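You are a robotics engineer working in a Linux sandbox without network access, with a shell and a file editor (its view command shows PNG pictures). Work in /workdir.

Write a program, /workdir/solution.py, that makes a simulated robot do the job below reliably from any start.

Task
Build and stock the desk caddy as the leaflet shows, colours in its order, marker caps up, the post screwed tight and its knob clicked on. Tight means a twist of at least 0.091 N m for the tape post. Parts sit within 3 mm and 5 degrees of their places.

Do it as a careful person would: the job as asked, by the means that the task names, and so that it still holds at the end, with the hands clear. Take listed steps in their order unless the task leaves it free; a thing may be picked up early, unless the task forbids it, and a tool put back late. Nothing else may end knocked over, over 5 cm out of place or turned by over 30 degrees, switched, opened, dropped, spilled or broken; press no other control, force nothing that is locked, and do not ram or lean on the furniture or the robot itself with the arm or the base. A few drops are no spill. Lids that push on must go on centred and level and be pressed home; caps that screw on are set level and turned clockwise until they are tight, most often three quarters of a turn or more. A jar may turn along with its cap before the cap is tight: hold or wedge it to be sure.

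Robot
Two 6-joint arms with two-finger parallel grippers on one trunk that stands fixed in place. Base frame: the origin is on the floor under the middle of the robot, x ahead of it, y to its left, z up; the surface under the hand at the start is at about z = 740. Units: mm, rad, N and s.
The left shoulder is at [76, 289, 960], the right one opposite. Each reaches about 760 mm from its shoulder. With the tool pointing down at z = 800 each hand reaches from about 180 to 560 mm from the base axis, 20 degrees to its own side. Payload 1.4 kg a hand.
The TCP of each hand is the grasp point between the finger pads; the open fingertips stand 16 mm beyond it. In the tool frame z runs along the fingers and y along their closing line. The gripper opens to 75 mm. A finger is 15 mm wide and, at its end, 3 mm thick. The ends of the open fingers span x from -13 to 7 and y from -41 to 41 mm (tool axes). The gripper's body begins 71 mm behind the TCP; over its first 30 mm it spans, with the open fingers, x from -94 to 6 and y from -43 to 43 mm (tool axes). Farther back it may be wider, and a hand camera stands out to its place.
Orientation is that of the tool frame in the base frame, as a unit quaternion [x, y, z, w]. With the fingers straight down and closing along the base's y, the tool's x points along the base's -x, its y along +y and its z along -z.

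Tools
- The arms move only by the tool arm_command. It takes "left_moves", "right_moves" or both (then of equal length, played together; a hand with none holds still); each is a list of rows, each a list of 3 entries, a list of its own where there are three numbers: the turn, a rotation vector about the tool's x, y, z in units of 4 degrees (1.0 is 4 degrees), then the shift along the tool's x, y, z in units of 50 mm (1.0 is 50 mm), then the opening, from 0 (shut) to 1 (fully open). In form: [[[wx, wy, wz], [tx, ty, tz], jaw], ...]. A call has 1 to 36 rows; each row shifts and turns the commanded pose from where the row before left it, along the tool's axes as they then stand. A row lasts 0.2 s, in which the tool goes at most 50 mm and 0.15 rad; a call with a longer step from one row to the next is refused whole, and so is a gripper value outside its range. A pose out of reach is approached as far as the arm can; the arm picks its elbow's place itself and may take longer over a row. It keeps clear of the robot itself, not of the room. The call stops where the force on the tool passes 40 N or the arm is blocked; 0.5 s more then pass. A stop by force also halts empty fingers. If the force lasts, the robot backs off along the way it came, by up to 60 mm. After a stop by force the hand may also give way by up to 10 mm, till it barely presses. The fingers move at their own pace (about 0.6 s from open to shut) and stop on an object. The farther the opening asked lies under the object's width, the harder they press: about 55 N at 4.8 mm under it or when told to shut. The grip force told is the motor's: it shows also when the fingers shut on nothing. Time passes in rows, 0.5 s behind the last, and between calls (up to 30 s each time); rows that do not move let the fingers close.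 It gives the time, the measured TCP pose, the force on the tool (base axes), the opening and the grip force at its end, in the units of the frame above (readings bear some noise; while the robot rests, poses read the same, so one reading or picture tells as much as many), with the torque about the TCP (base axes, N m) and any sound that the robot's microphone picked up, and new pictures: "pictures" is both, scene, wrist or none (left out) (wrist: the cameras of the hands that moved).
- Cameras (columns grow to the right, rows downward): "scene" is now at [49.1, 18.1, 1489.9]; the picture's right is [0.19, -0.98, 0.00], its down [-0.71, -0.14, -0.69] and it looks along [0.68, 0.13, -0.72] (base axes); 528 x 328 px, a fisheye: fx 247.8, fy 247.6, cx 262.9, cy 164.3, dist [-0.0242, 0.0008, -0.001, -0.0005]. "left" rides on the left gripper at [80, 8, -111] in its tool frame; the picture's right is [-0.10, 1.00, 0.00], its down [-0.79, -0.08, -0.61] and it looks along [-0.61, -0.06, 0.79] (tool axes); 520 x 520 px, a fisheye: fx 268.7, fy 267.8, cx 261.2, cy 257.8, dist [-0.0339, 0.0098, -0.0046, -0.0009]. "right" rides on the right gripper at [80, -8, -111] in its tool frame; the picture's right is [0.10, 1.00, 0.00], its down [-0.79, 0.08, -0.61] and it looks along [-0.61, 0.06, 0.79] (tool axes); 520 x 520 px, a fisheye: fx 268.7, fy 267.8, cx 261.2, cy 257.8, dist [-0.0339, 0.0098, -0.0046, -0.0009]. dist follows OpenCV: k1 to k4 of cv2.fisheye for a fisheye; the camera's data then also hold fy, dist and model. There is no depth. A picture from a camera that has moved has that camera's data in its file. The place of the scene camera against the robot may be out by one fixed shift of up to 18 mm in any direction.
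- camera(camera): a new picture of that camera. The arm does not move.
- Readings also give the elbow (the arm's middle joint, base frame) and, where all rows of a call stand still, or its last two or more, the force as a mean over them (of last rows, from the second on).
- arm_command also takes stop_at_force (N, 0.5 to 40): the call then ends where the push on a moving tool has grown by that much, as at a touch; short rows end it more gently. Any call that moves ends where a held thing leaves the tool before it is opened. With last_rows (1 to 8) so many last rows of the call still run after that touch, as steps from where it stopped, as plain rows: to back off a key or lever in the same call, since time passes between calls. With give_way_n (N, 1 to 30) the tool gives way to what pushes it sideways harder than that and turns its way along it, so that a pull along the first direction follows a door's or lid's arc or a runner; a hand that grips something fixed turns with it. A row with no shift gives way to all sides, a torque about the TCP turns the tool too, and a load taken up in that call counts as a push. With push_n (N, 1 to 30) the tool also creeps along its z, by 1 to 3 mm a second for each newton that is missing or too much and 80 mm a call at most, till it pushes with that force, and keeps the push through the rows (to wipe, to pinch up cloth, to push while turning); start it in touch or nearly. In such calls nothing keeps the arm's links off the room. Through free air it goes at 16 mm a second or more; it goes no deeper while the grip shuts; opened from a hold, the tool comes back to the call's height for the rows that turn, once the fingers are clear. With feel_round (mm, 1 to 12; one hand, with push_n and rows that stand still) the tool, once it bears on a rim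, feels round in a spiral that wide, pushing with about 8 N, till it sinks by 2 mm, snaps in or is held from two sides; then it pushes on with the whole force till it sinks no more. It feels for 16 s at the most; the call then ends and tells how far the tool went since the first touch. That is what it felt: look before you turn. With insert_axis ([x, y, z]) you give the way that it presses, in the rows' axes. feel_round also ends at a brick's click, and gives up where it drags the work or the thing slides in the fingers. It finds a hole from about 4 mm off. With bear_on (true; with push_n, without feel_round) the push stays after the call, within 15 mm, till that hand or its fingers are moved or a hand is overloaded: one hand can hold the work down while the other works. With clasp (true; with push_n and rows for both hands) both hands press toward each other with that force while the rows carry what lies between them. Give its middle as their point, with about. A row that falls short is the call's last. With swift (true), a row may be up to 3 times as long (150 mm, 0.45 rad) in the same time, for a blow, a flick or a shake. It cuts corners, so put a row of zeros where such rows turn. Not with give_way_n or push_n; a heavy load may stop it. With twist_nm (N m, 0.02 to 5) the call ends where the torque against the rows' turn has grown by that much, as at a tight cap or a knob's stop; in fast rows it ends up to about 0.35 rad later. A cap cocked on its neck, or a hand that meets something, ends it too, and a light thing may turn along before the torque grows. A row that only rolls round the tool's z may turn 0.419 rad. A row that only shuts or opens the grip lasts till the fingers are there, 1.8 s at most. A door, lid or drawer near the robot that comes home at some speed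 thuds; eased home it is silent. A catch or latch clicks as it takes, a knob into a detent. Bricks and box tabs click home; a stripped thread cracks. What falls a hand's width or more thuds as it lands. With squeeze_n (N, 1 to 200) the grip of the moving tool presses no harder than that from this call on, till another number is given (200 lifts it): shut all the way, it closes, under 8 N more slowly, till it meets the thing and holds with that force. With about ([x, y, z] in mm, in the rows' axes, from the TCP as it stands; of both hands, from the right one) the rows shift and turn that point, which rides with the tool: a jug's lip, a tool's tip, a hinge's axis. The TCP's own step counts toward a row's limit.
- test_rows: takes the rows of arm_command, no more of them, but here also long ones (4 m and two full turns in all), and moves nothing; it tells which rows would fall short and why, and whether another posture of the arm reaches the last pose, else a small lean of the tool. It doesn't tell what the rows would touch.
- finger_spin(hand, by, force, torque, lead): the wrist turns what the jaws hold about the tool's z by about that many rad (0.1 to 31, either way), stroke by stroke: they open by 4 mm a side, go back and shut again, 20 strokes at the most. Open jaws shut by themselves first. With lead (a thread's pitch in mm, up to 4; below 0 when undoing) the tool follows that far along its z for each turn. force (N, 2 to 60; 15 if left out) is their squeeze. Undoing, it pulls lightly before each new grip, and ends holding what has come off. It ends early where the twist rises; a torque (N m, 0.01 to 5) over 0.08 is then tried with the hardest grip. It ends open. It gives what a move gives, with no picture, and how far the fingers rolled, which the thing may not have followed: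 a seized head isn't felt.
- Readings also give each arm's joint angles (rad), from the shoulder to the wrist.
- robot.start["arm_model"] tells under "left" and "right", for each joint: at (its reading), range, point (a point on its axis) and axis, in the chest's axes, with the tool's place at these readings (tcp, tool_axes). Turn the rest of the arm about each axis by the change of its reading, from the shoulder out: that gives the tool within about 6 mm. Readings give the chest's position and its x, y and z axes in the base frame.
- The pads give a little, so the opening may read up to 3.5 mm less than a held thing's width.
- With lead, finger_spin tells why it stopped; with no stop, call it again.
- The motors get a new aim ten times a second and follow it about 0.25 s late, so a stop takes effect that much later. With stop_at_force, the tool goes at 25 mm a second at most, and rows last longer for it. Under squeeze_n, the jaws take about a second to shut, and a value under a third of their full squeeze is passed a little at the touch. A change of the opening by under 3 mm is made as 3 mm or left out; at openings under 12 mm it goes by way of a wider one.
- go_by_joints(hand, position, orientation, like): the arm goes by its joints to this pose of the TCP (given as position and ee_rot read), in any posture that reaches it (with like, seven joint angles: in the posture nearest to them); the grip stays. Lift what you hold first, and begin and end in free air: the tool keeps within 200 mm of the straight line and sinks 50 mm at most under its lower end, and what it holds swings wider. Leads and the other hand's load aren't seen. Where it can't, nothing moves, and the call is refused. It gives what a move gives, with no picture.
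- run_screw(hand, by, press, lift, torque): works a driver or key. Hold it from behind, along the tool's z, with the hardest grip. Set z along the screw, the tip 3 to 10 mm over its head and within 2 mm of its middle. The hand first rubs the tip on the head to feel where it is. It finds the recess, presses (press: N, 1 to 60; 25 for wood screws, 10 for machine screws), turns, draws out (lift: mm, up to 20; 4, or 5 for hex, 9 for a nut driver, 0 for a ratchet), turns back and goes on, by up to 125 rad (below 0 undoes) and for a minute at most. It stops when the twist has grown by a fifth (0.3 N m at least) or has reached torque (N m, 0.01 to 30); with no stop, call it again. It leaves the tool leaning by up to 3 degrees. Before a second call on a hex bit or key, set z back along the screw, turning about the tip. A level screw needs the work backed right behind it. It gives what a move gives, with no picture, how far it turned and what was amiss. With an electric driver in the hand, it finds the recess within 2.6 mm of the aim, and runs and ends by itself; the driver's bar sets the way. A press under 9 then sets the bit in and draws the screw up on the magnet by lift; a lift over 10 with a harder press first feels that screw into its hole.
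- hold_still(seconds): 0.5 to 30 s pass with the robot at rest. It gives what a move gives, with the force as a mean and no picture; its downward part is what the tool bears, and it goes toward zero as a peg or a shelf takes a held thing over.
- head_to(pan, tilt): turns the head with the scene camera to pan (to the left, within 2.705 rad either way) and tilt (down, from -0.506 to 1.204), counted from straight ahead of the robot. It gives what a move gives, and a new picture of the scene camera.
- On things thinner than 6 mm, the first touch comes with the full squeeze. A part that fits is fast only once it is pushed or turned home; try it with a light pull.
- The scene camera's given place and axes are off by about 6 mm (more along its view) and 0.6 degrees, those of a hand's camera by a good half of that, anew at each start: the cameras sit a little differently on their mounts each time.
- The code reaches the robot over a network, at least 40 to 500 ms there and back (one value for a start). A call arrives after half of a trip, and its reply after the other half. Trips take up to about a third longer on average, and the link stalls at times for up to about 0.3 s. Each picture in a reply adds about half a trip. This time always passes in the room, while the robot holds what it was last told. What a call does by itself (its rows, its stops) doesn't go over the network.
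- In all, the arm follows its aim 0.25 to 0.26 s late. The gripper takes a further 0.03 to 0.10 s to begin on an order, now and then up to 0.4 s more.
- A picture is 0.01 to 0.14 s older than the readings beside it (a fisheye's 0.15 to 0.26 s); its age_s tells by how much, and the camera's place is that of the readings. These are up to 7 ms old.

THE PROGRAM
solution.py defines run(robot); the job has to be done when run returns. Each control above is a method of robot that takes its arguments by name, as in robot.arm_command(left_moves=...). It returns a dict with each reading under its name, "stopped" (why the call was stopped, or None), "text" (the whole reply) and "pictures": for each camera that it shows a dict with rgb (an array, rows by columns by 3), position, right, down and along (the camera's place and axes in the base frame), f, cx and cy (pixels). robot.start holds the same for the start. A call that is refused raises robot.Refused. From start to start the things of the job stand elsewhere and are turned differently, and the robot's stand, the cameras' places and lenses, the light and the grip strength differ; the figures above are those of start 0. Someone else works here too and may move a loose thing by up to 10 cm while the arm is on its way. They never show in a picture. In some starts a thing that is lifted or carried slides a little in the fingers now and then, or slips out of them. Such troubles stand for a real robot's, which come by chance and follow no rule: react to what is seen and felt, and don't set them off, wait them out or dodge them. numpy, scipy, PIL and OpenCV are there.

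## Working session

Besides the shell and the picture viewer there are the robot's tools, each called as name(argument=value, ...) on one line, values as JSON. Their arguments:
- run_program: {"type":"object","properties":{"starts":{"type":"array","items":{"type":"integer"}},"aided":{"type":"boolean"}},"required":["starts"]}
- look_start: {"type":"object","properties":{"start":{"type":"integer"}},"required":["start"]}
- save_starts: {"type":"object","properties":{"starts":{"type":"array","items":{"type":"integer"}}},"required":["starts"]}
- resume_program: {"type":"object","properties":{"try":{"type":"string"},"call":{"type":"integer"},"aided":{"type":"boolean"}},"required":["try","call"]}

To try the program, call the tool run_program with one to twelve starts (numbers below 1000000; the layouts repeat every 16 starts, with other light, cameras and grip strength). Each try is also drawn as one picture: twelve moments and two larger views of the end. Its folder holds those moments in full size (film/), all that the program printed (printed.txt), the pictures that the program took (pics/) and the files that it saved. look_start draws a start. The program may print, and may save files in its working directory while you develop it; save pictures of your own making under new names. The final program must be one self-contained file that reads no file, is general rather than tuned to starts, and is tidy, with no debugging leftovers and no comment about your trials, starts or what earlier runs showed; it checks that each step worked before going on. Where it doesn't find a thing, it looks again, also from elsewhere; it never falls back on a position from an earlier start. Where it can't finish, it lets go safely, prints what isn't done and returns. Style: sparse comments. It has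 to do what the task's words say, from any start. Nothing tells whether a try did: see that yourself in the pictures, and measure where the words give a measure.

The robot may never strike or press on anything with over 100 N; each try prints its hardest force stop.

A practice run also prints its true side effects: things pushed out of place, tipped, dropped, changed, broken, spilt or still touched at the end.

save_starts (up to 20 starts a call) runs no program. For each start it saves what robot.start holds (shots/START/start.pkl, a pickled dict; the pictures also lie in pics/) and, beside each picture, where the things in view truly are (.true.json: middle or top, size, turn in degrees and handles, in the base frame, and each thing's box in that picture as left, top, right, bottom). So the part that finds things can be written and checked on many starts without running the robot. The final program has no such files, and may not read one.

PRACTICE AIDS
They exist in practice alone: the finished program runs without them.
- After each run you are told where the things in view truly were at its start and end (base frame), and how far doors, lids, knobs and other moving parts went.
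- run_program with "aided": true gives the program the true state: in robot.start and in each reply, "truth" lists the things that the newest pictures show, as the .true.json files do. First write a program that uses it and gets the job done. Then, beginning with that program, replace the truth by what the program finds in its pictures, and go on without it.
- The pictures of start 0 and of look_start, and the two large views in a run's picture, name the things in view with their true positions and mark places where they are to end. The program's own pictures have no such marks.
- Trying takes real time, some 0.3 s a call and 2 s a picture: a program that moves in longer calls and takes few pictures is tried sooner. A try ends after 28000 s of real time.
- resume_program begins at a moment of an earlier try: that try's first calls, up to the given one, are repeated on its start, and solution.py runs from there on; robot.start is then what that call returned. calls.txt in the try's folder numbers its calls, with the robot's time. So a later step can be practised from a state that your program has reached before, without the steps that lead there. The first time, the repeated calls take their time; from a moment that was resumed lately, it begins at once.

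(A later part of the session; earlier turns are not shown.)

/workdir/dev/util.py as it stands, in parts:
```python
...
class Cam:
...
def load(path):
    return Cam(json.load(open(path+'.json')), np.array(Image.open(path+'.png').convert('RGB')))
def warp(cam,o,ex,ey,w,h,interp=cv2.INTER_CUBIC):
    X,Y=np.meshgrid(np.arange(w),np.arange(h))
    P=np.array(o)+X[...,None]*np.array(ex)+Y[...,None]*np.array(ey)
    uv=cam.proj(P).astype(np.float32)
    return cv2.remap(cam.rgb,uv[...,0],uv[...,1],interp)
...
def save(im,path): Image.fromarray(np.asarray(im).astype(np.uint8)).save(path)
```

View /workdir/tmp/a.png

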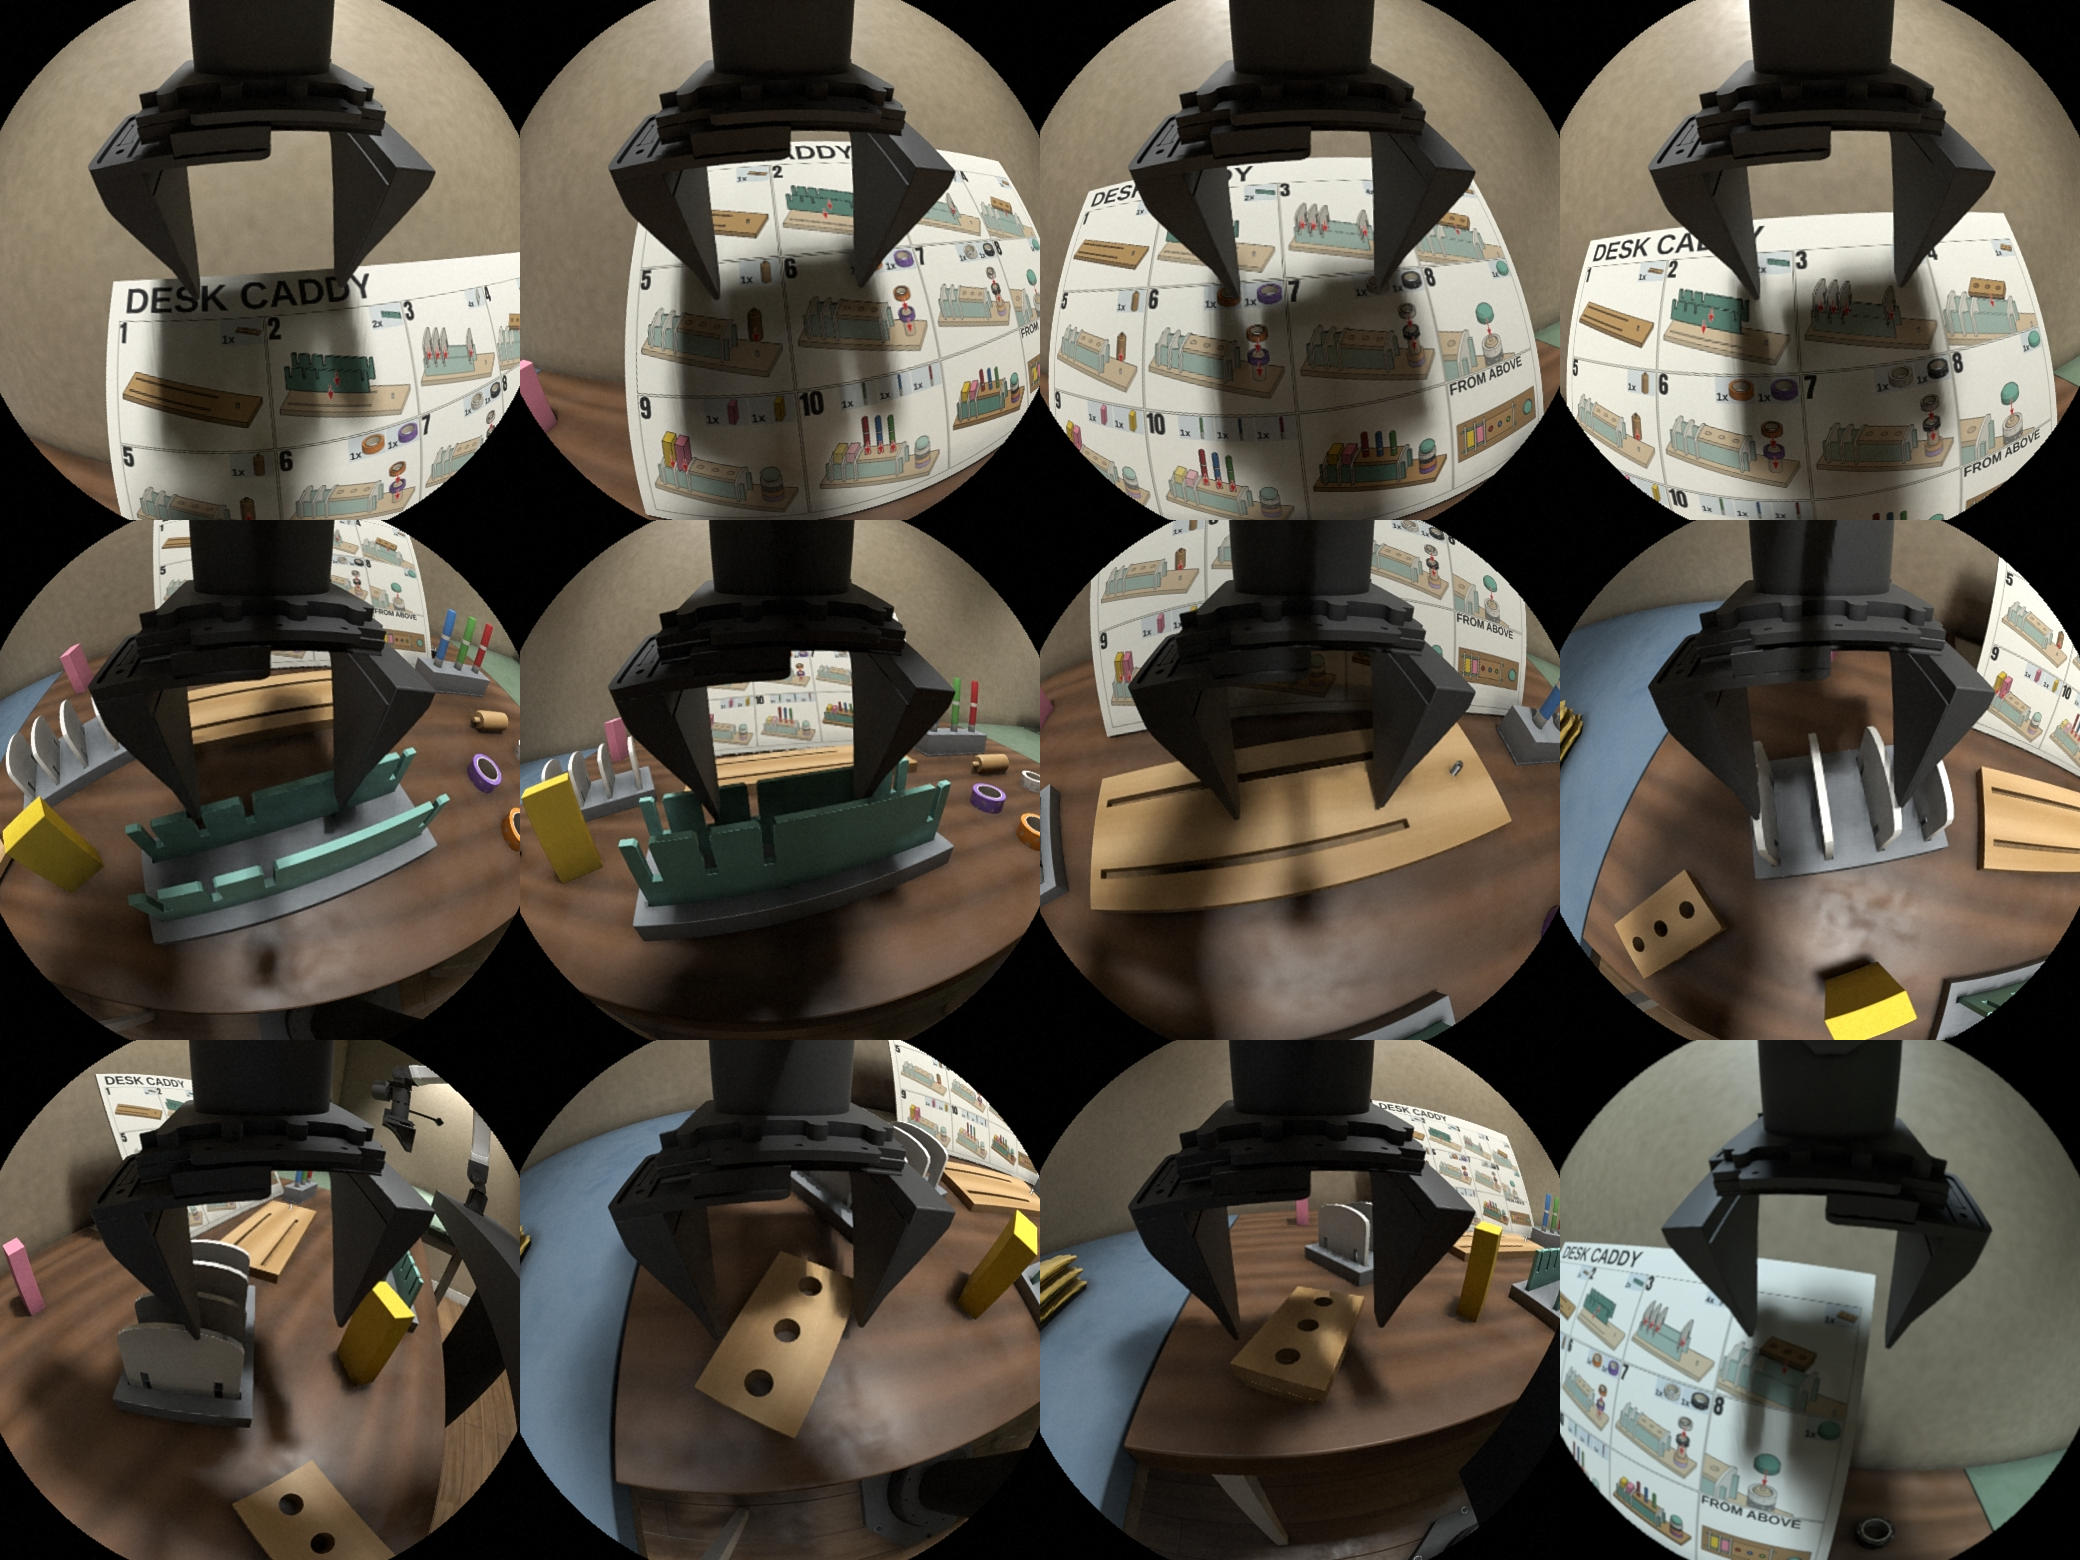

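View /workdir/tmp/b.png

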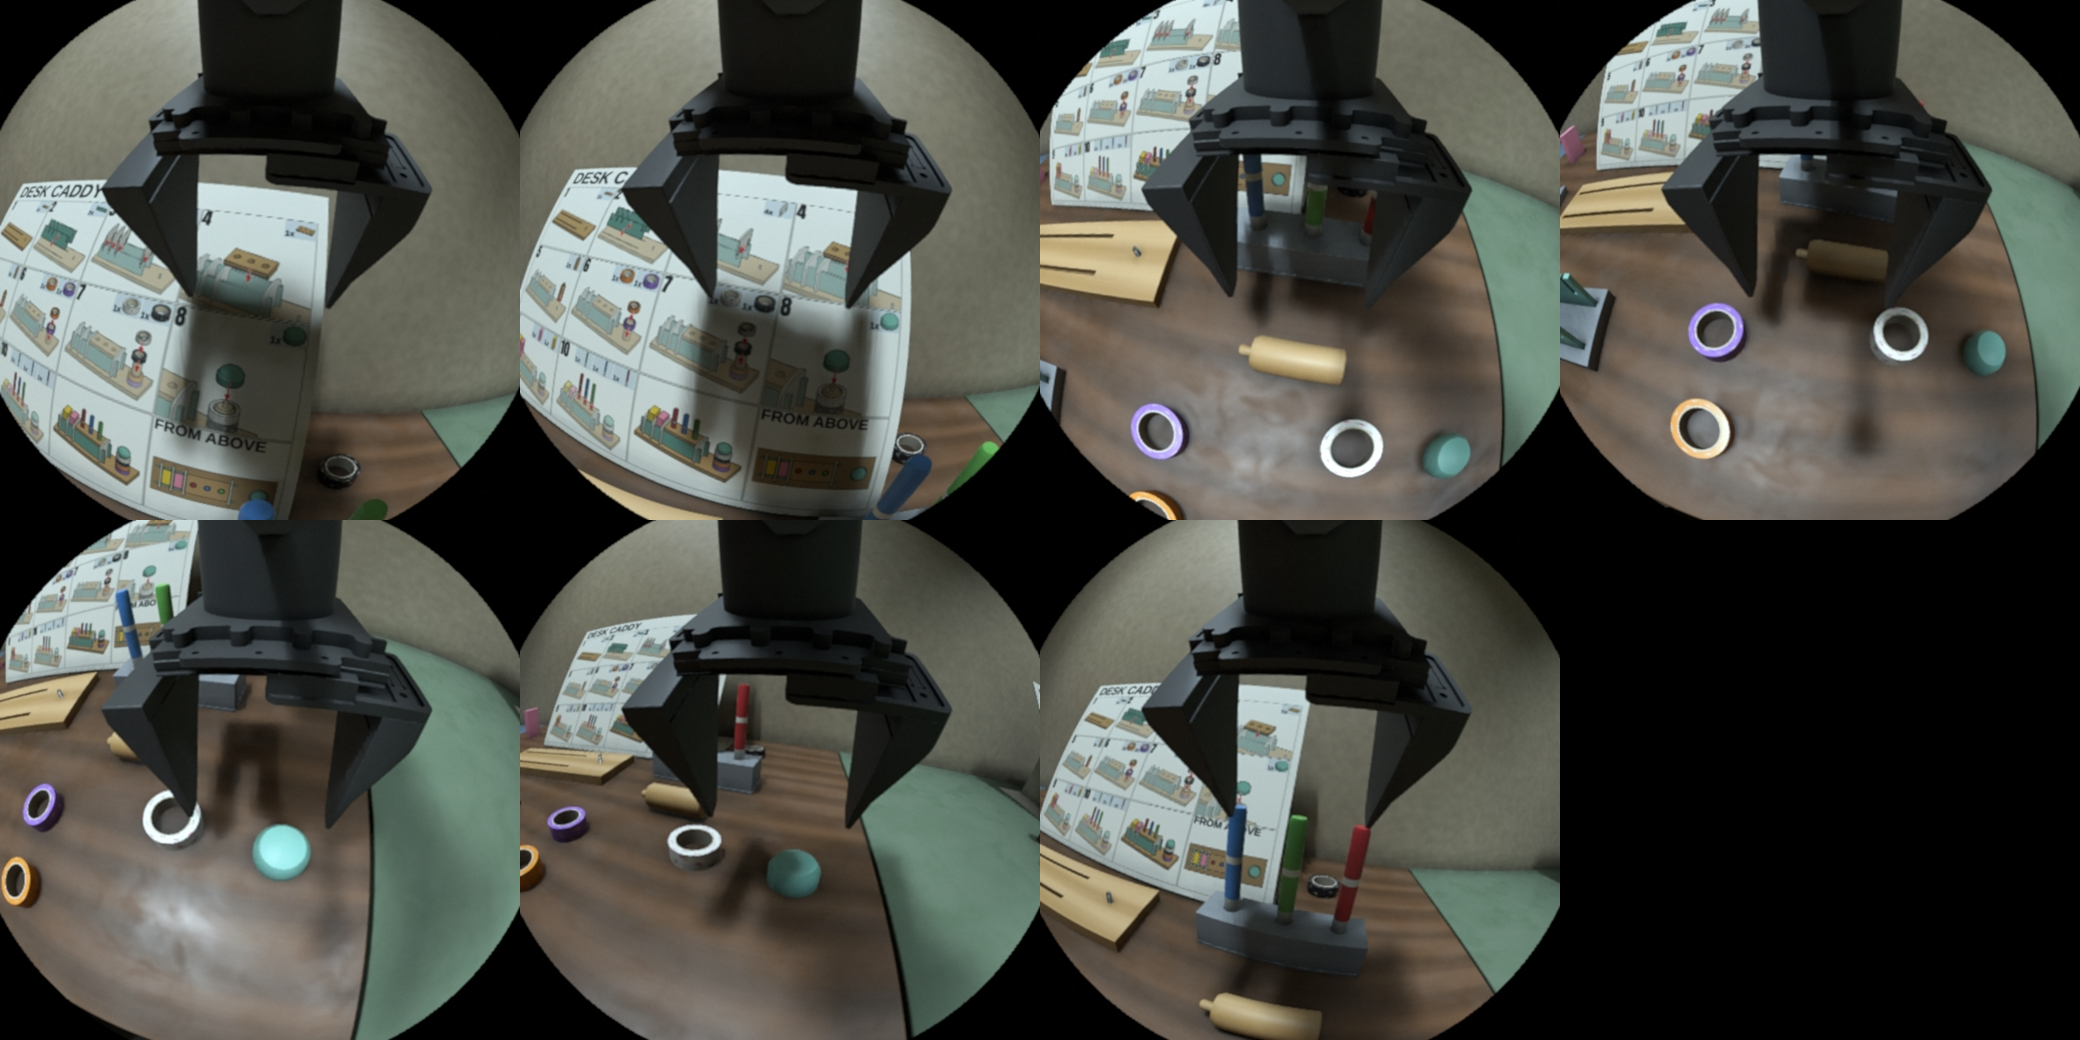

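```bash
cd /workdir; python3 -c "
import pickle
L=pickle.load(open('runs/004_start6/log.pkl','rb'))
import sys; sys.path.insert(0,'dev')
from util import *
C=[Cam(r['pictures'][h]) for t,h,r in L]
def gam(a): return 255*(a/255.)**0.7
o=np.array([572+0.5*290,290,740+0.866*290]); s=0.3
a=warp(C[2],o,np.array([0,-1,0])*s,np.array([-0.5,0,-0.866])*s,1600,1100)
b=warp(C[3],o,np.array([0,-1,0])*s,np.array([-0.5,0,-0.866])*s,1600,1100)
save(gam(a),'tmp/a.png'); save(gam(b),'tmp/b.png')
"
```

```text
(no output)
```

View /workdir/tmp/a.png

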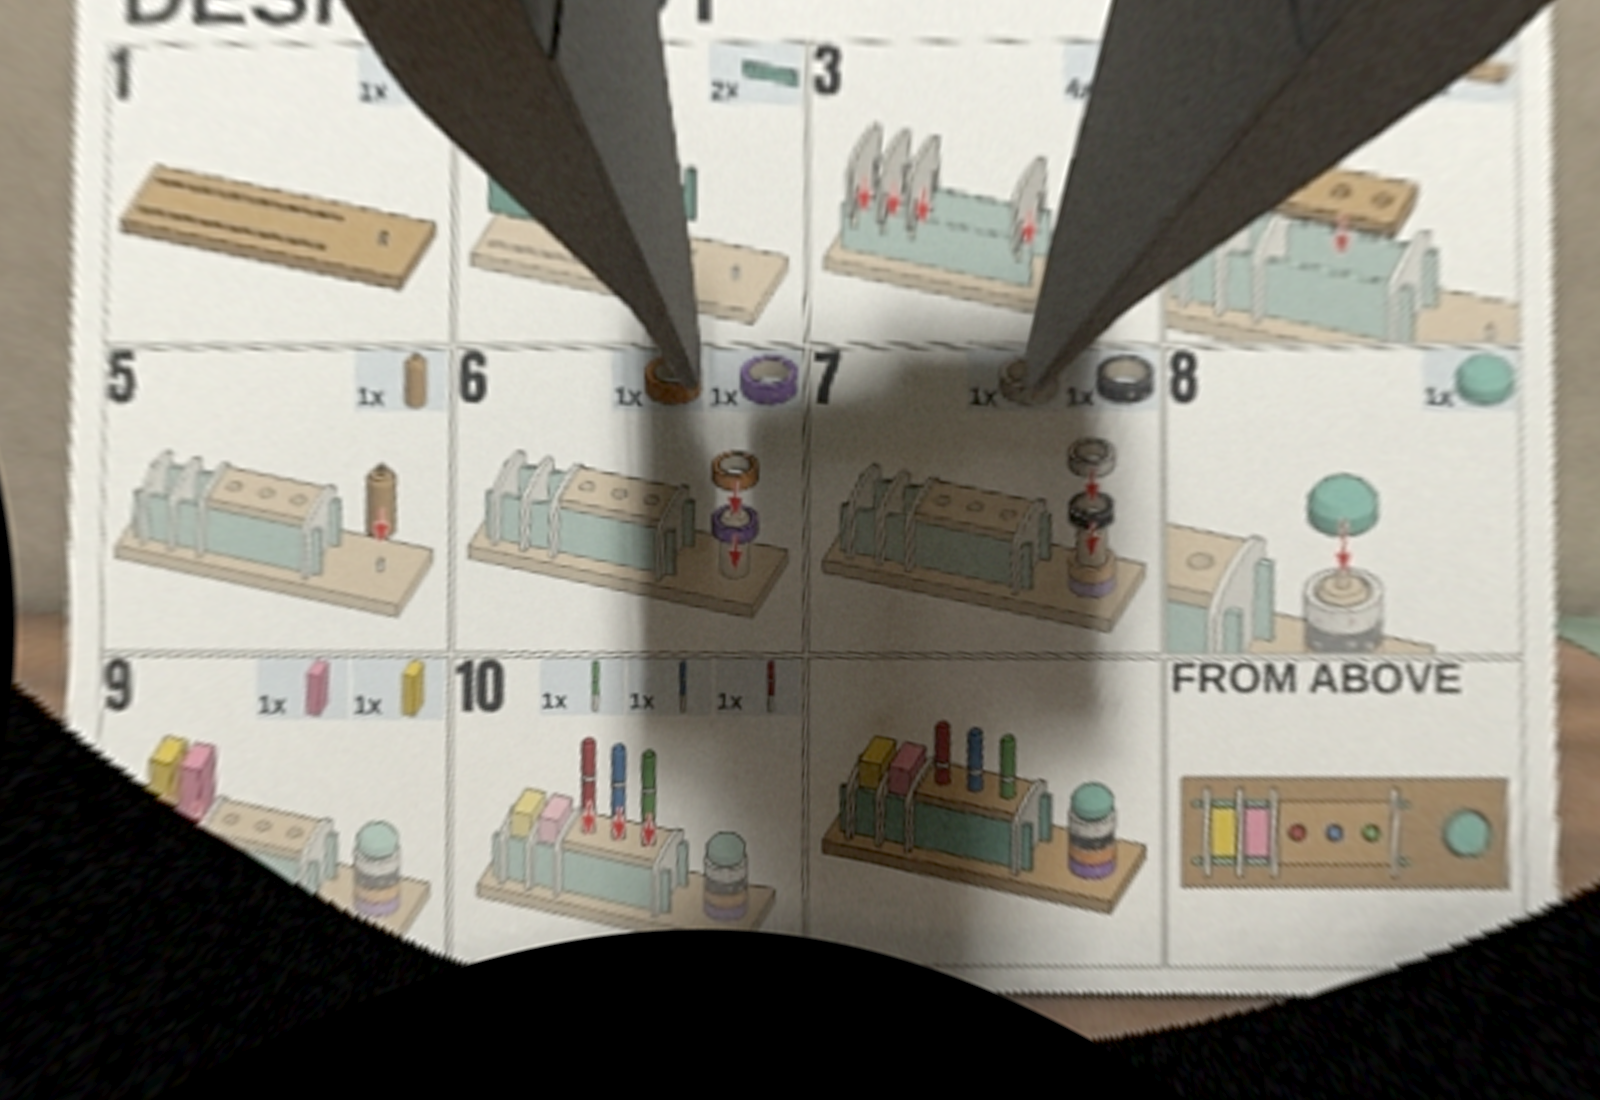

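```bash
cd /workdir
python3 -c "
import pickle, numpy as np
np.set_printoptions(precision=3,suppress=True,linewidth=160)
from scipy.spatial.transform import Rotation as Rot
for s in (0,6,11):
  st=pickle.load(open(f'shots/{s}/start.pkl','rb'))
  for h in ('left','right'):
    m=st['arm_model'][h]
    P=np.array(m['point']);A=np.array(m['axis']);q=np.array(m['at']);t=np.array(m['tcp']);T=np.array(m['tool_axes']).T
    for j in (6,5,4,3,1,0):
        R=Rot.from_rotvec(-q[j]*A[j]/np.linalg.norm(A[j])).as_matrix()
        for k in range(j+1,7):
            P[k]=P[j]+R@(P[k]-P[j]);A[k]=R@A[k]
        t=P[j]+R@(t-P[j]);T=R@T
    print(s,h,'P',P[[0,1,3,4,5,6]].round(1).tolist(),'A',A[[0,1,3,4,5,6]].round(3).tolist(),'t',t,'T',T.round(3).tolist(), m['range']==st['arm_model']['left']['range'])
"
python3 -c "
import sys; sys.path.insert(0,'dev')
from util import *
ims=[]
for s in (1,3,6,7,9,10,11,14):
    c=load(f'shots/{s}/pics/000_scene')
    b=[t for t in json.load(open(f'shots/{s}/pics/000_scene.true.json'))['things'] if t['name']=='caddy base'][0]['centre']
    o=np.array([b[0]+100+0.5*340,b[1]+260,740+0.866*340]); k=1.25
    ims.append(warp(c,o,np.array([0,-1,0])*k,np.array([-0.5,0,-0.866])*k,480,400))
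save(np.vstack([np.hstack(ims[:4]),np.hstack(ims[4:])]),'tmp/a.png')
"
```

```text
0 left P [[60.0, 300.0, -40.9], [80.0, 300.0, -0.0], [80.0, 300.0, 264.0], [20.0, 299.9, 509.0], [-19.5, 299.9, 582.9], [20.1, 264.6, 583.0]] A [[0.0, 0.0, -1.0], [-0.0, 1.0, 0.0], [-0.0, 1.0, -0.0], [-0.0, 1.0, 0.0], [-1.0, 0.0, -0.0], [-0.0, 1.0, -0.0]] t [ 63.996 133.61  583.025] T [[1.0, -0.0, 0.0], [0.0, -0.0, -1.0], [0.0, 1.0, 0.0]] True
0 right P [[60.0, -300.0, -40.9], [80.0, -300.0, 0.0], [80.0, -300.0, 264.1], [20.1, -300.0, 509.0], [-19.5, -300.0, 583.0], [20.0, -264.7, 583.0]] A [[0.0, 0.0, 1.0], [-0.0, 1.0, 0.0], [-0.0, 1.0, -0.0], [-0.0, 1.0, 0.0], [1.0, 0.0, 0.0], [0.0, 1.0, -0.0]] t [  64.047 -133.685  583.039] T [[1.0, 0.0, 0.0], [0.0, -0.0, 1.0], [0.0, -1.0, -0.0]] True
6 left P [[60.0, 300.0, -40.9], [80.0, 300.0, 0.0], [80.0, 299.9, 264.0], [20.0, 300.0, 509.0], [-19.5, 300.0, 583.0], [20.0, 264.7, 583.1]] A [[0.0, 0.0, -1.0], [-0.0, 1.0, 0.0], [-0.0, 1.0, -0.0], [-0.0, 1.0, 0.0], [-1.0, -0.0, -0.0], [-0.0, 1.0, -0.0]] t [ 64.061 133.649 583.032] T [[1.0, -0.0, 0.0], [0.0, 0.0, -1.0], [0.0, 1.0, 0.0]] True
6 right P [[60.0, -300.0, -40.9], [80.0, -300.0, -0.0], [80.1, -300.0, 264.0], [20.0, -300.0, 508.9], [-19.4, -300.0, 582.9], [20.0, -264.7, 582.9]] A [[0.0, 0.0, 1.0], [-0.0, 1.0, 0.0], [-0.0, 1.0, -0.0], [-0.0, 1.0, -0.0], [1.0, 0.0, 0.0], [-0.0, 1.0, -0.0]] t [  64.046 -133.704  582.845] T [[1.0, 0.0, -0.0], [0.0, 0.0, 1.0], [0.0, -1.0, -0.0]] True
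11 left P [[60.0, 300.0, -40.9], [80.0, 300.0, 0.0], [80.0, 300.0, 264.0], [20.0, 300.0, 508.9], [-19.5, 300.0, 583.0], [20.0, 264.8, 583.1]] A [[0.0, 0.0, -1.0], [0.0, 1.0, 0.0], [0.0, 1.0, -0.0], [0.0, 1.0, -0.0], [-1.0, 0.0, -0.0], [0.0, 1.0, -0.0]] t [ 63.964 133.707 583.092] T [[1.0, 0.0, -0.0], [-0.0, 0.0, -1.0], [0.0, 1.0, 0.0]] True
11 right P [[60.0, -300.0, -40.9], [80.1, -300.0, 0.0], [80.0, -299.9, 263.9], [19.9, -300.0, 508.9], [-19.6, -300.0, 582.9], [19.9, -264.7, 582.9]] A [[0.0, 0.0, 1.0], [-0.0, 1.0, 0.0], [-0.0, 1.0, 0.0], [-0.0, 1.0, -0.0], [1.0, 0.0, 0.0], [0.0, 1.0, 0.0]] t [  63.869 -133.69   582.883] T [[1.0, 0.0, 0.0], [-0.0, 0.0, 1.0], [0.0, -1.0, 0.0]] True
```

View /workdir/tmp/a.png

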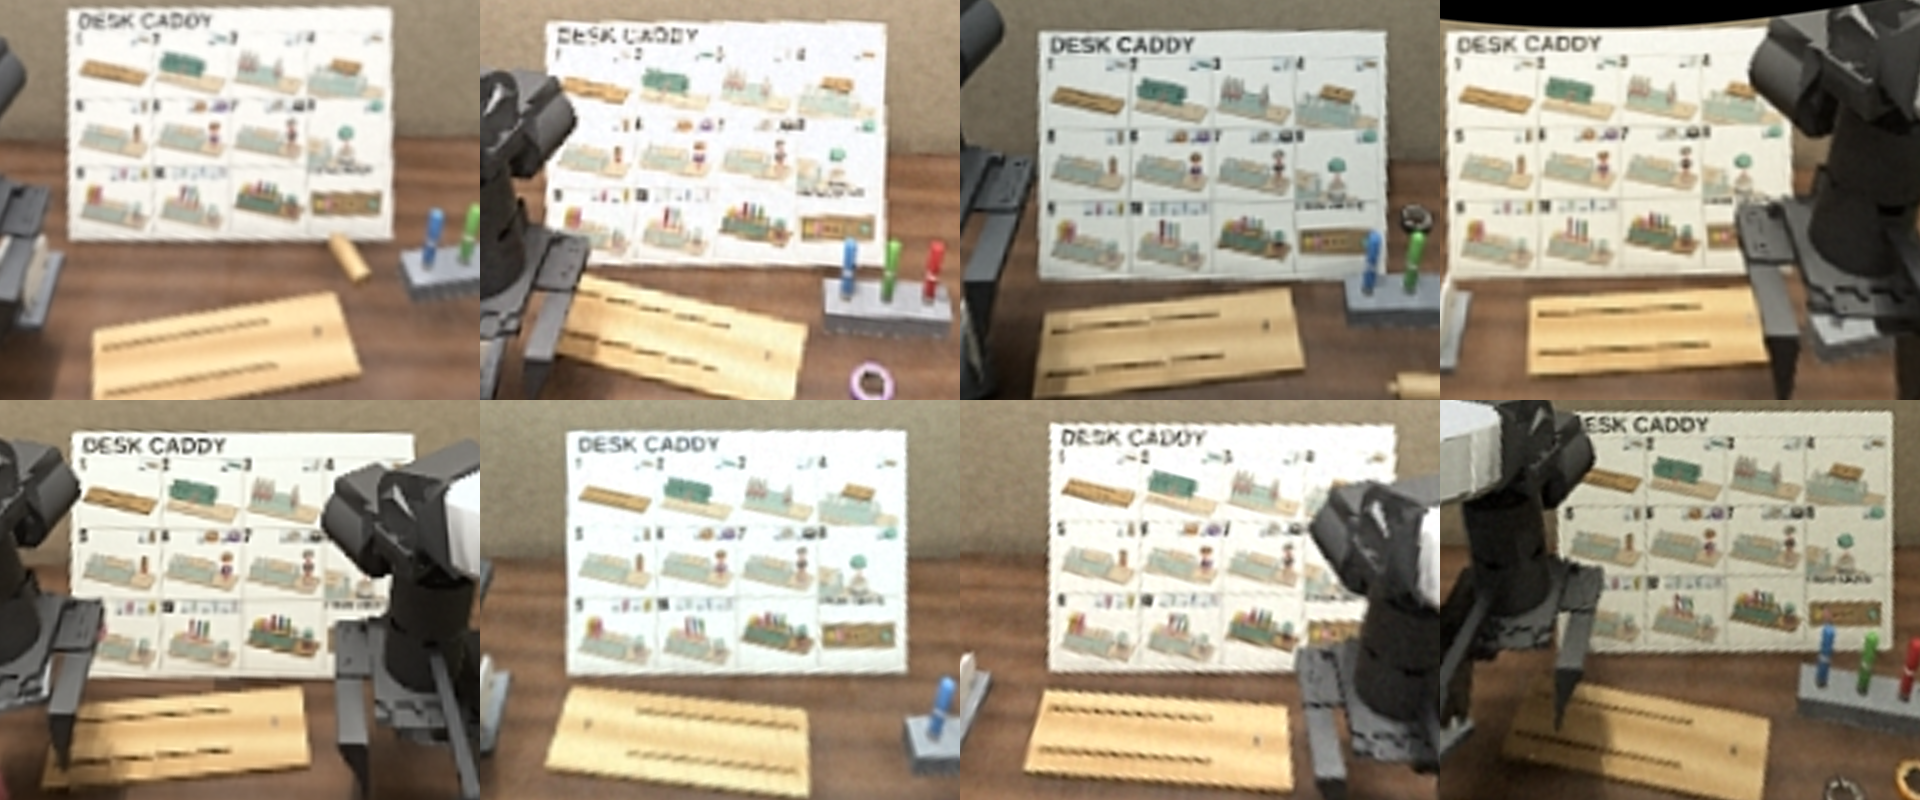

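```bash
cd /workdir; python3 -c "
import pickle
L=pickle.load(open('runs/004_start6/log.pkl','rb'))
import sys; sys.path.insert(0,'dev')
from util import *
C=[Cam(r['pictures'][h]) for t,h,r in L]
def gam(a): return 255*(a/255.)**0.6
def crop(i,x,y,w,h,k):
    a=np.rot90(C[i].rgb,2)[y:y+h,x:x+w]
    return gam(np.clip(cv2.resize(a,None,fx=k,fy=k,interpolation=cv2.INTER_CUBIC),0,255))
a=np.vstack([crop(5,80,230,380,200,4),np.hstack([crop(8,100,190,190,200,4),crop(10,150,220,190,200,4)])])
save(a,'tmp/a.png')
save(crop(6,40,180,450,230,4),'tmp/b.png')
"
```

```text
(no output)
```

View /workdir/tmp/a.png

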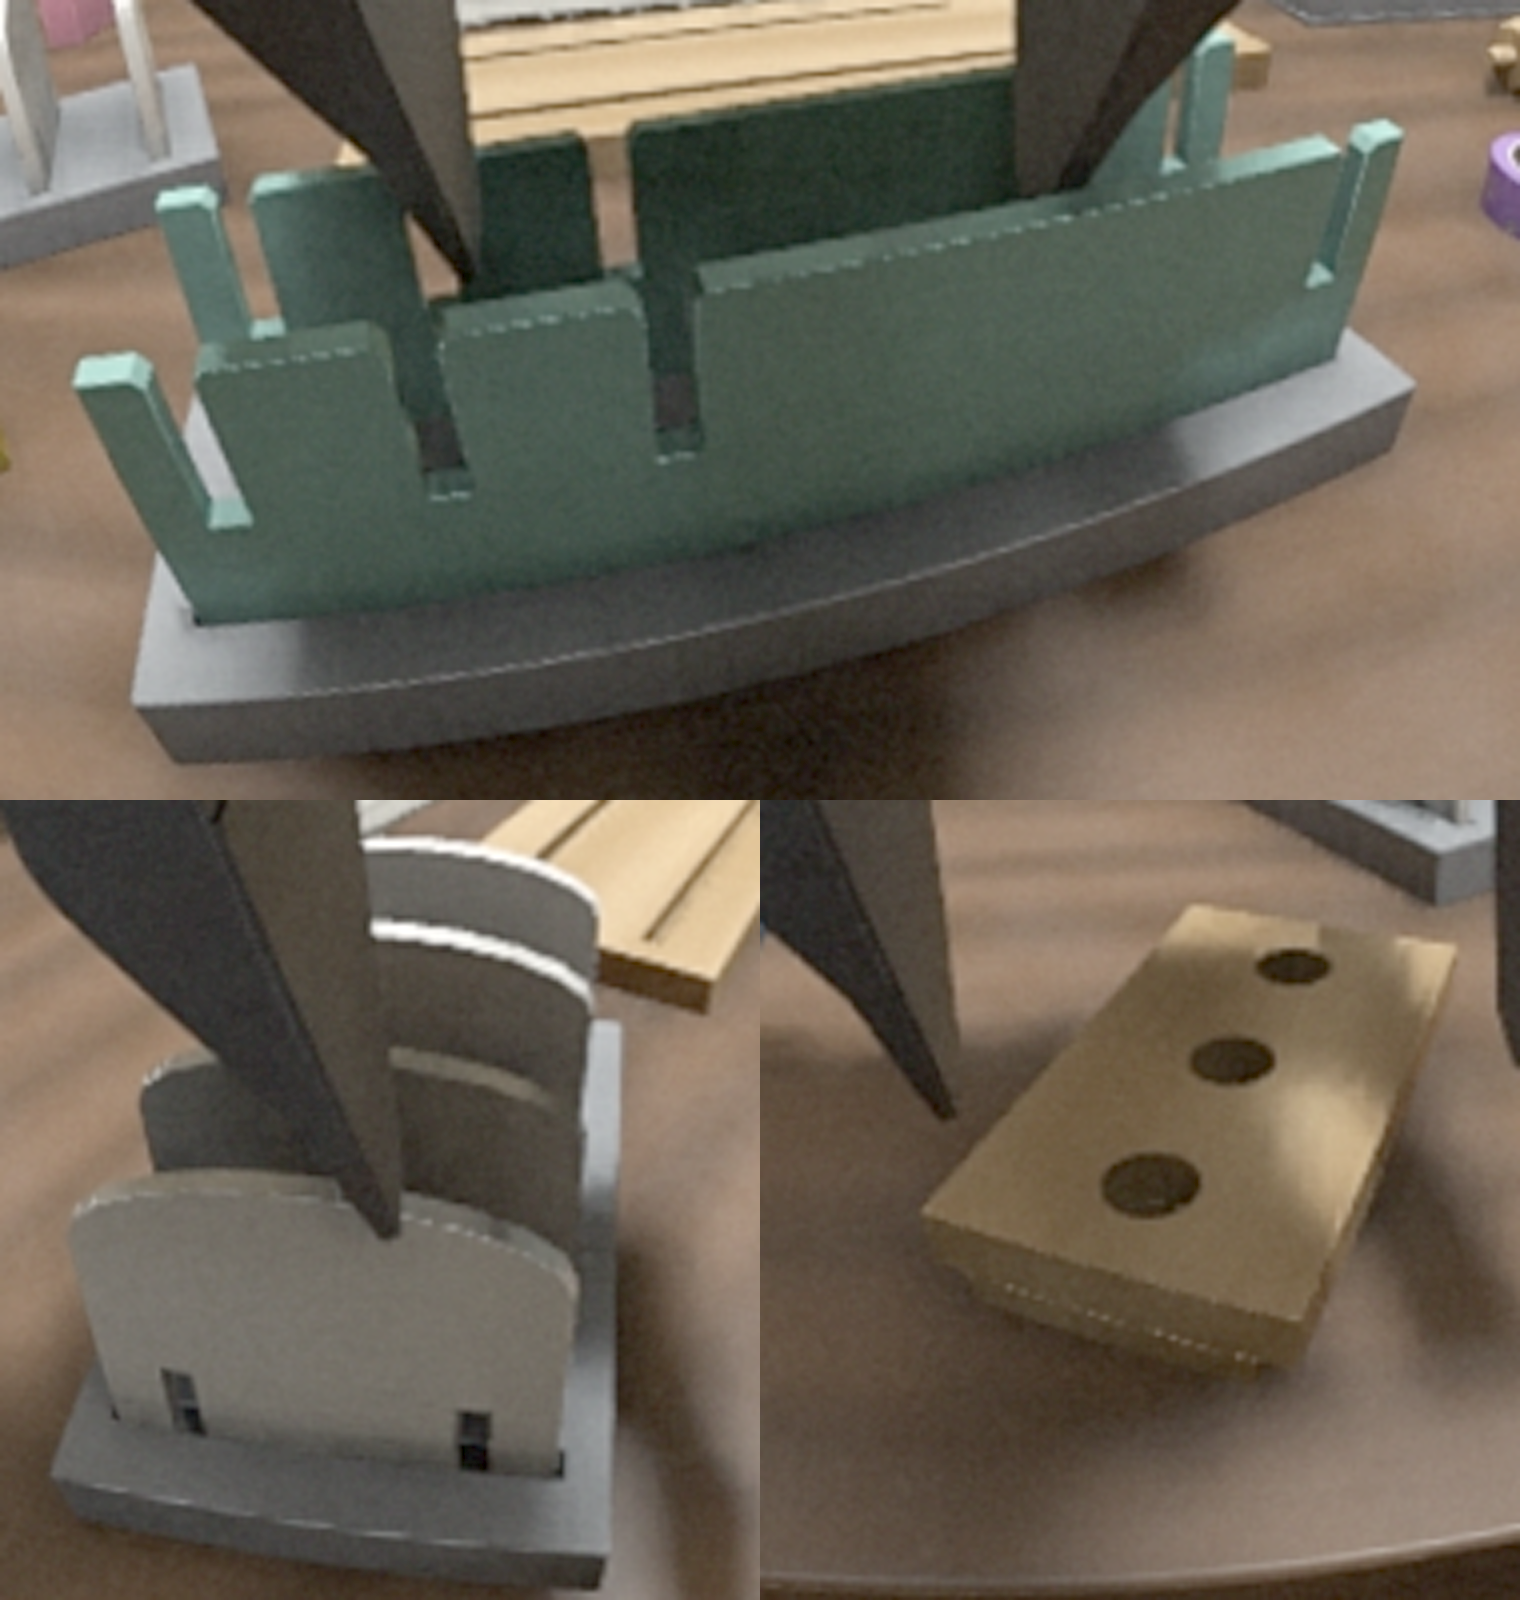

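View /workdir/tmp/b.png

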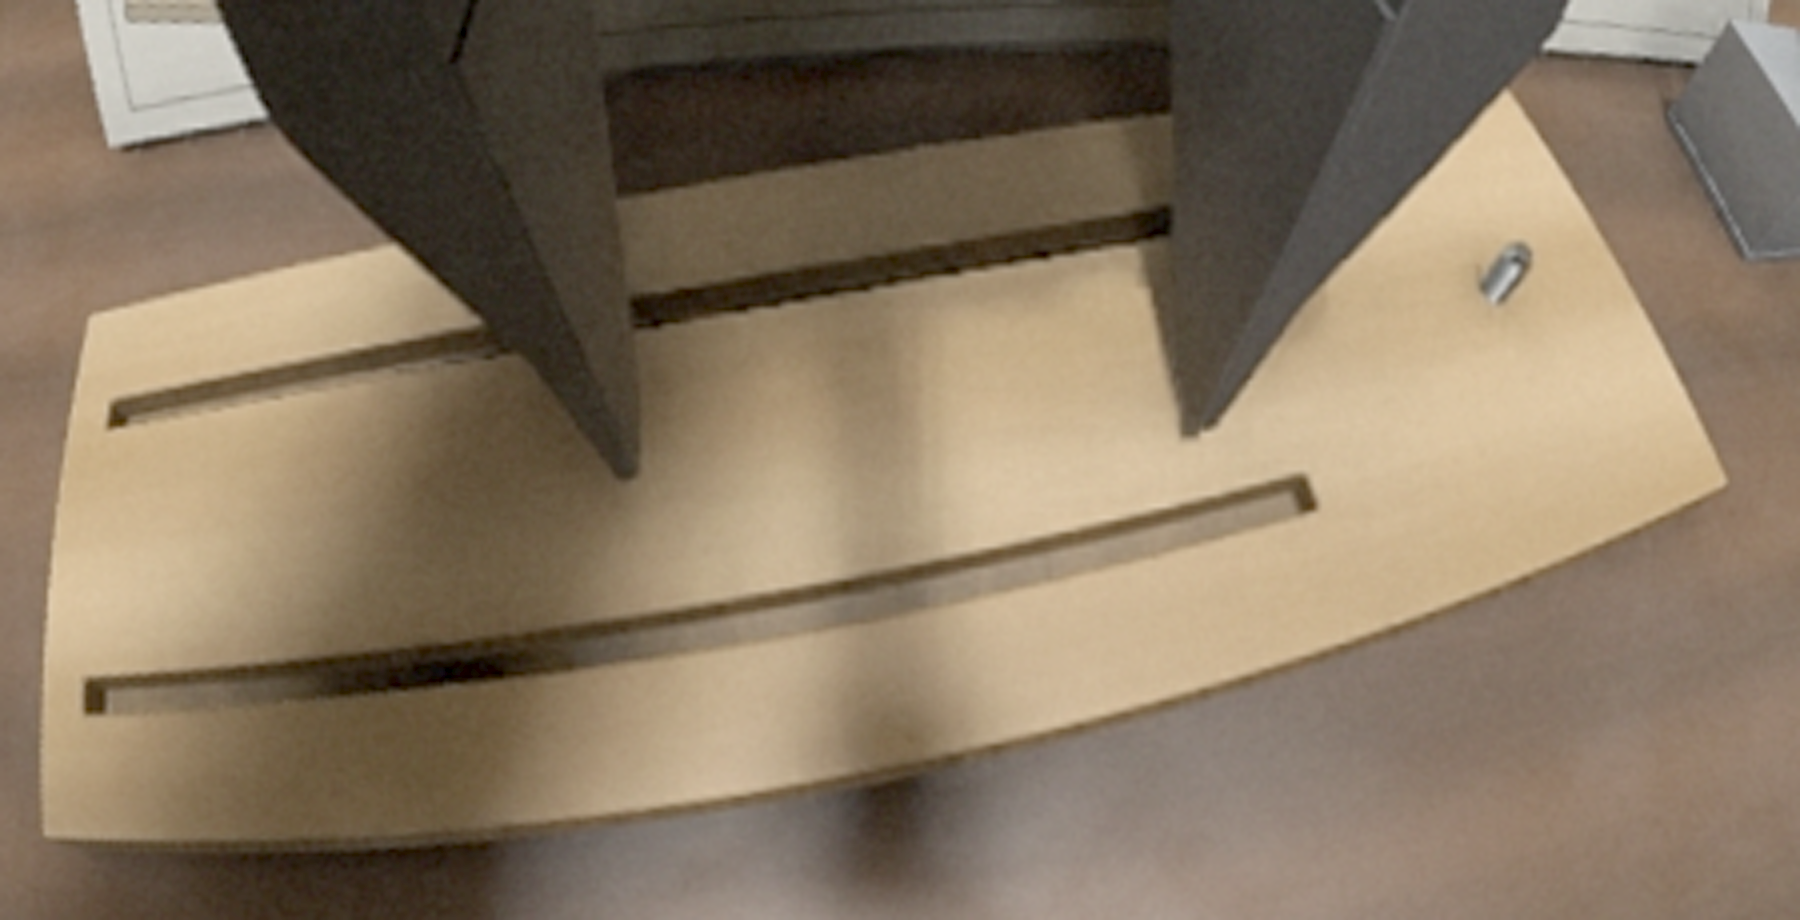

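```bash
cd /workdir; cat > dev/kin.py <<'EOF'
import numpy as np
from scipy.spatial.transform import Rotation as Rot
DOWN = np.array([[-1.,0,0],[0,1,0],[0,0,-1]])
def Rx(a): c,s=np.cos(a),np.sin(a); return np.array([[1,0,0],[0,c,-s],[0,s,c]])
def Ry(a): c,s=np.cos(a),np.sin(a); return np.array([[c,0,s],[0,1,0],[-s,0,c]])
def Rz(a): c,s=np.cos(a),np.sin(a); return np.array([[c,-s,0],[s,c,0],[0,0,1]])
def rx(a): return Rx(np.radians(a))
def ry(a): return Ry(np.radians(a))
def rz(a): return Rz(np.radians(a))
LO=np.array([-2.583,-1.536,0.035,-1.536,0.035,-2.059]); HI=np.array([3.019,2.059,3.054,1.536,3.107,2.059])
SG={'left':-1.0,'right':1.0}
L1,L2,A2=264.0,np.hypot(60,245),np.arctan2(60,245)
def fk(h,q,jac=False):
    s=SG[h]; o=np.array([60,-300*s,960.])
    R1=Rz(s*q[0]); p2=o+R1@[20,0,0]
    R2=R1@Ry(q[1]); p3=p2+R2@[0,0,264]
    R3=R2@Ry(q[2]); p4=p3+R3@[-60,0,245]
    R4=R3@Ry(q[3]); W=p4+R4@[0,0,74]
    R5=R4@Rx(s*q[4]); R=R5@Ry(q[5])@Rx(-s*np.pi/2)
    p=W+R@[44,0,166.3]
    if not jac: return p,R
    n=R1[:,1]
    A=np.array([[0,0,s],n,n,n,s*R4[:,0],R5[:,1]]); P=np.array([o,p2,p3,p4,W,W])
    return p,R,np.vstack([np.cross(A,p-P).T,A.T]),P
def ik(h,p,R):
    s=SG[h]; W=np.asarray(p)-R@[44,0,166.3]-[60,-300*s,960.]
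    f=np.arctan2(W[1],W[0]); M=Rz(-f)@R; z=M[:,2]
    pitch=np.arctan2(z[0],z[2])%(2*np.pi); q5=np.arccos(np.clip(s*z[1],-1,1))
    N=(Ry(pitch)@Rx(s*q5)).T@M@Rx(s*np.pi/2); q6=np.arctan2(N[0,2],N[0,0])
    r=np.hypot(W[0],W[1])-20-74*np.sin(pitch); zz=W[2]-74*np.cos(pitch); d=np.hypot(r,zz)
    c=(d*d-L1*L1-L2*L2)/(2*L1*L2); e=np.arccos(np.clip(c,-1,1))
    q2=np.arctan2(r,zz)-np.arctan2(L2*np.sin(e),L1+L2*np.cos(e)); q3=e+A2
    q=np.array([s*f,q2,q3,pitch-q2-q3,q5,q6])
    return q,d
def ok(h,p,R,dmax=505,m=0.05):
    q,d=ik(h,p,R); return d<dmax and np.all(q>LO+m) and np.all(q<HI-m)
def q6of(r,h): return np.array(r[h+'_joint angles'])[[0,1,3,4,5,6]]
def pose(r,h): return np.array(r[h+'_position']),Rot.from_quat(r[h+'_ee_rot']).as_matrix()
EOF
python3 -c "
import pickle,sys; sys.path.insert(0,'dev')
from kin import *
np.set_printoptions(precision=3,suppress=True,linewidth=160)
L=pickle.load(open('runs/004_start6/log.pkl','rb'))
for t,h,r in L[::2]:
    q=q6of(r,h); p,R=fk(h,q); pm,Rm=pose(r,h)
    qi,d=ik(h,pm,Rm)
    print(h,p-pm,np.degrees(Rot.from_matrix(R@Rm.T).as_rotvec()),qi-q,round(d), ik(h,p,R)[0]-q)
"
cat > solution.py <<'EOF'
import sys; sys.path.insert(0,'/workdir/dev')
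from kin import *
import pickle
def run(robot):
    rng=np.random.default_rng(1)
    log=[]
    cmd={h:pose(robot.start,h) for h in SG}
    def go(tg,v=30,still=2,tag=''):
        n=1
        for h,(p,R) in tg.items():
            p0,R0=cmd[h]
            n=int(max(n,np.ceil(np.linalg.norm(p-p0)/v),np.ceil(Rot.from_matrix(R0.T@R).magnitude()/0.12)))
        kw={}
        for h,(p,R) in tg.items():
            p0,R0=cmd[h]; w=Rot.from_matrix(R0.T@R).as_rotvec(); rows=[]; Rc=R0
            for i in range(n):
                rows.append([list(np.degrees(w/n)/4), list(Rc.T@(p-p0)/n/50), 1.0]); Rc=Rc@Rot.from_rotvec(w/n).as_matrix()
            kw[h+'_moves']=rows+[[[0,0,0],[0,0,0],1.0]]*still
            cmd[h]=(p,R)
        r=robot.arm_command(**kw)
        log.append((tag,dict(cmd),r))
        return r
    posts=[{'left':(np.array([330,250,930.]),DOWN),'right':(np.array([330,-250,930.]),DOWN)},
           {'left':(np.array([450,220,900.]),rz(-10)@ry(-25)@DOWN),'right':(np.array([380,-100,880.]),rz(80)@DOWN)},
           {'left':(np.array([400,100,880.]),rz(-85)@ry(-10)@DOWN),'right':(np.array([500,-330,900.]),ry(-20)@DOWN)}]
    for k,P in enumerate(posts):
        q0={h:ik(h,*P[h])[0] for h in P}
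        print({h:ik(h,*P[h]) for h in P})
        go(P,tag='far')
        q={h:q0[h].copy() for h in P}
        for i in range(45):
            for h in P:
                mag=rng.choice([0.003,0.01,0.03])
                q[h]=q0[h]+np.clip(q[h]-q0[h]+rng.normal(0,mag,6),-0.04,0.04)
            go({h:fk(h,q[h]) for h in P},tag=f'p{k}',still=int(rng.choice([0,2,4])))
    pickle.dump(log,open('log.pkl','wb'))
EOF
```

```text
left [-0.021 -0.144  0.384] [-0.133 -0.059 -0.016] [ 0.     0.008 -0.016  0.009  0.002 -0.001] 516 [-0.  0. -0.  0.  0. -0.]
left [ 0.063  0.039 -0.026] [0.047 0.043 0.033] [-0.    -0.001  0.003 -0.003 -0.001 -0.   ] 476 [-0.  0. -0.  0.  0.  0.]
left [-0.374  0.17  -0.069] [-0.043  0.021  0.03 ] [ 0.     0.001 -0.002  0.001  0.001 -0.   ] 342 [ 0.  0.  0. -0.  0.  0.]
left [-0.168  0.324 -0.335] [0.096 0.023 0.034] [ 0.     0.006 -0.014  0.007 -0.001 -0.001] 516 [ 0.  0. -0.  0.  0.  0.]
left [0.515 0.122 0.29 ] [ 0.009 -0.192 -0.042] [ 0.     0.002 -0.001  0.002  0.001  0.001] 357 [ 0. -0.  0.  0.  0.  0.]
left [-0.275 -0.263 -0.145] [ 0.022 -0.092  0.029] [ 0.     0.002 -0.003  0.003  0.001 -0.   ] 212 [-0.  0.  0. -0.  0.  0.]
right [-0.099 -0.354  0.217] [-0.104 -0.058 -0.02 ] [-0.     0.001 -0.002  0.001 -0.002  0.001] 448 [ 0. -0.  0. -0.  0.  0.]
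right [0.299 0.527 0.646] [ 0.007 -0.079  0.001] [-0.001  0.     0.002 -0.001 -0.    -0.001] 449 [-0.  0. -0.  0.  0. -0.]
right [-0.619 -0.046 -0.053] [-0.057  0.069  0.061] [-0.001  0.001 -0.002 -0.    -0.001  0.   ] 355 [-0. -0. -0.  0.  0. -0.]
right [0.008 0.023 0.045] [ 0.058 -0.001 -0.121] [-0.    -0.     0.    -0.001 -0.001 -0.002] 301 [-0. -0.  0. -0.  0. -0.]
```

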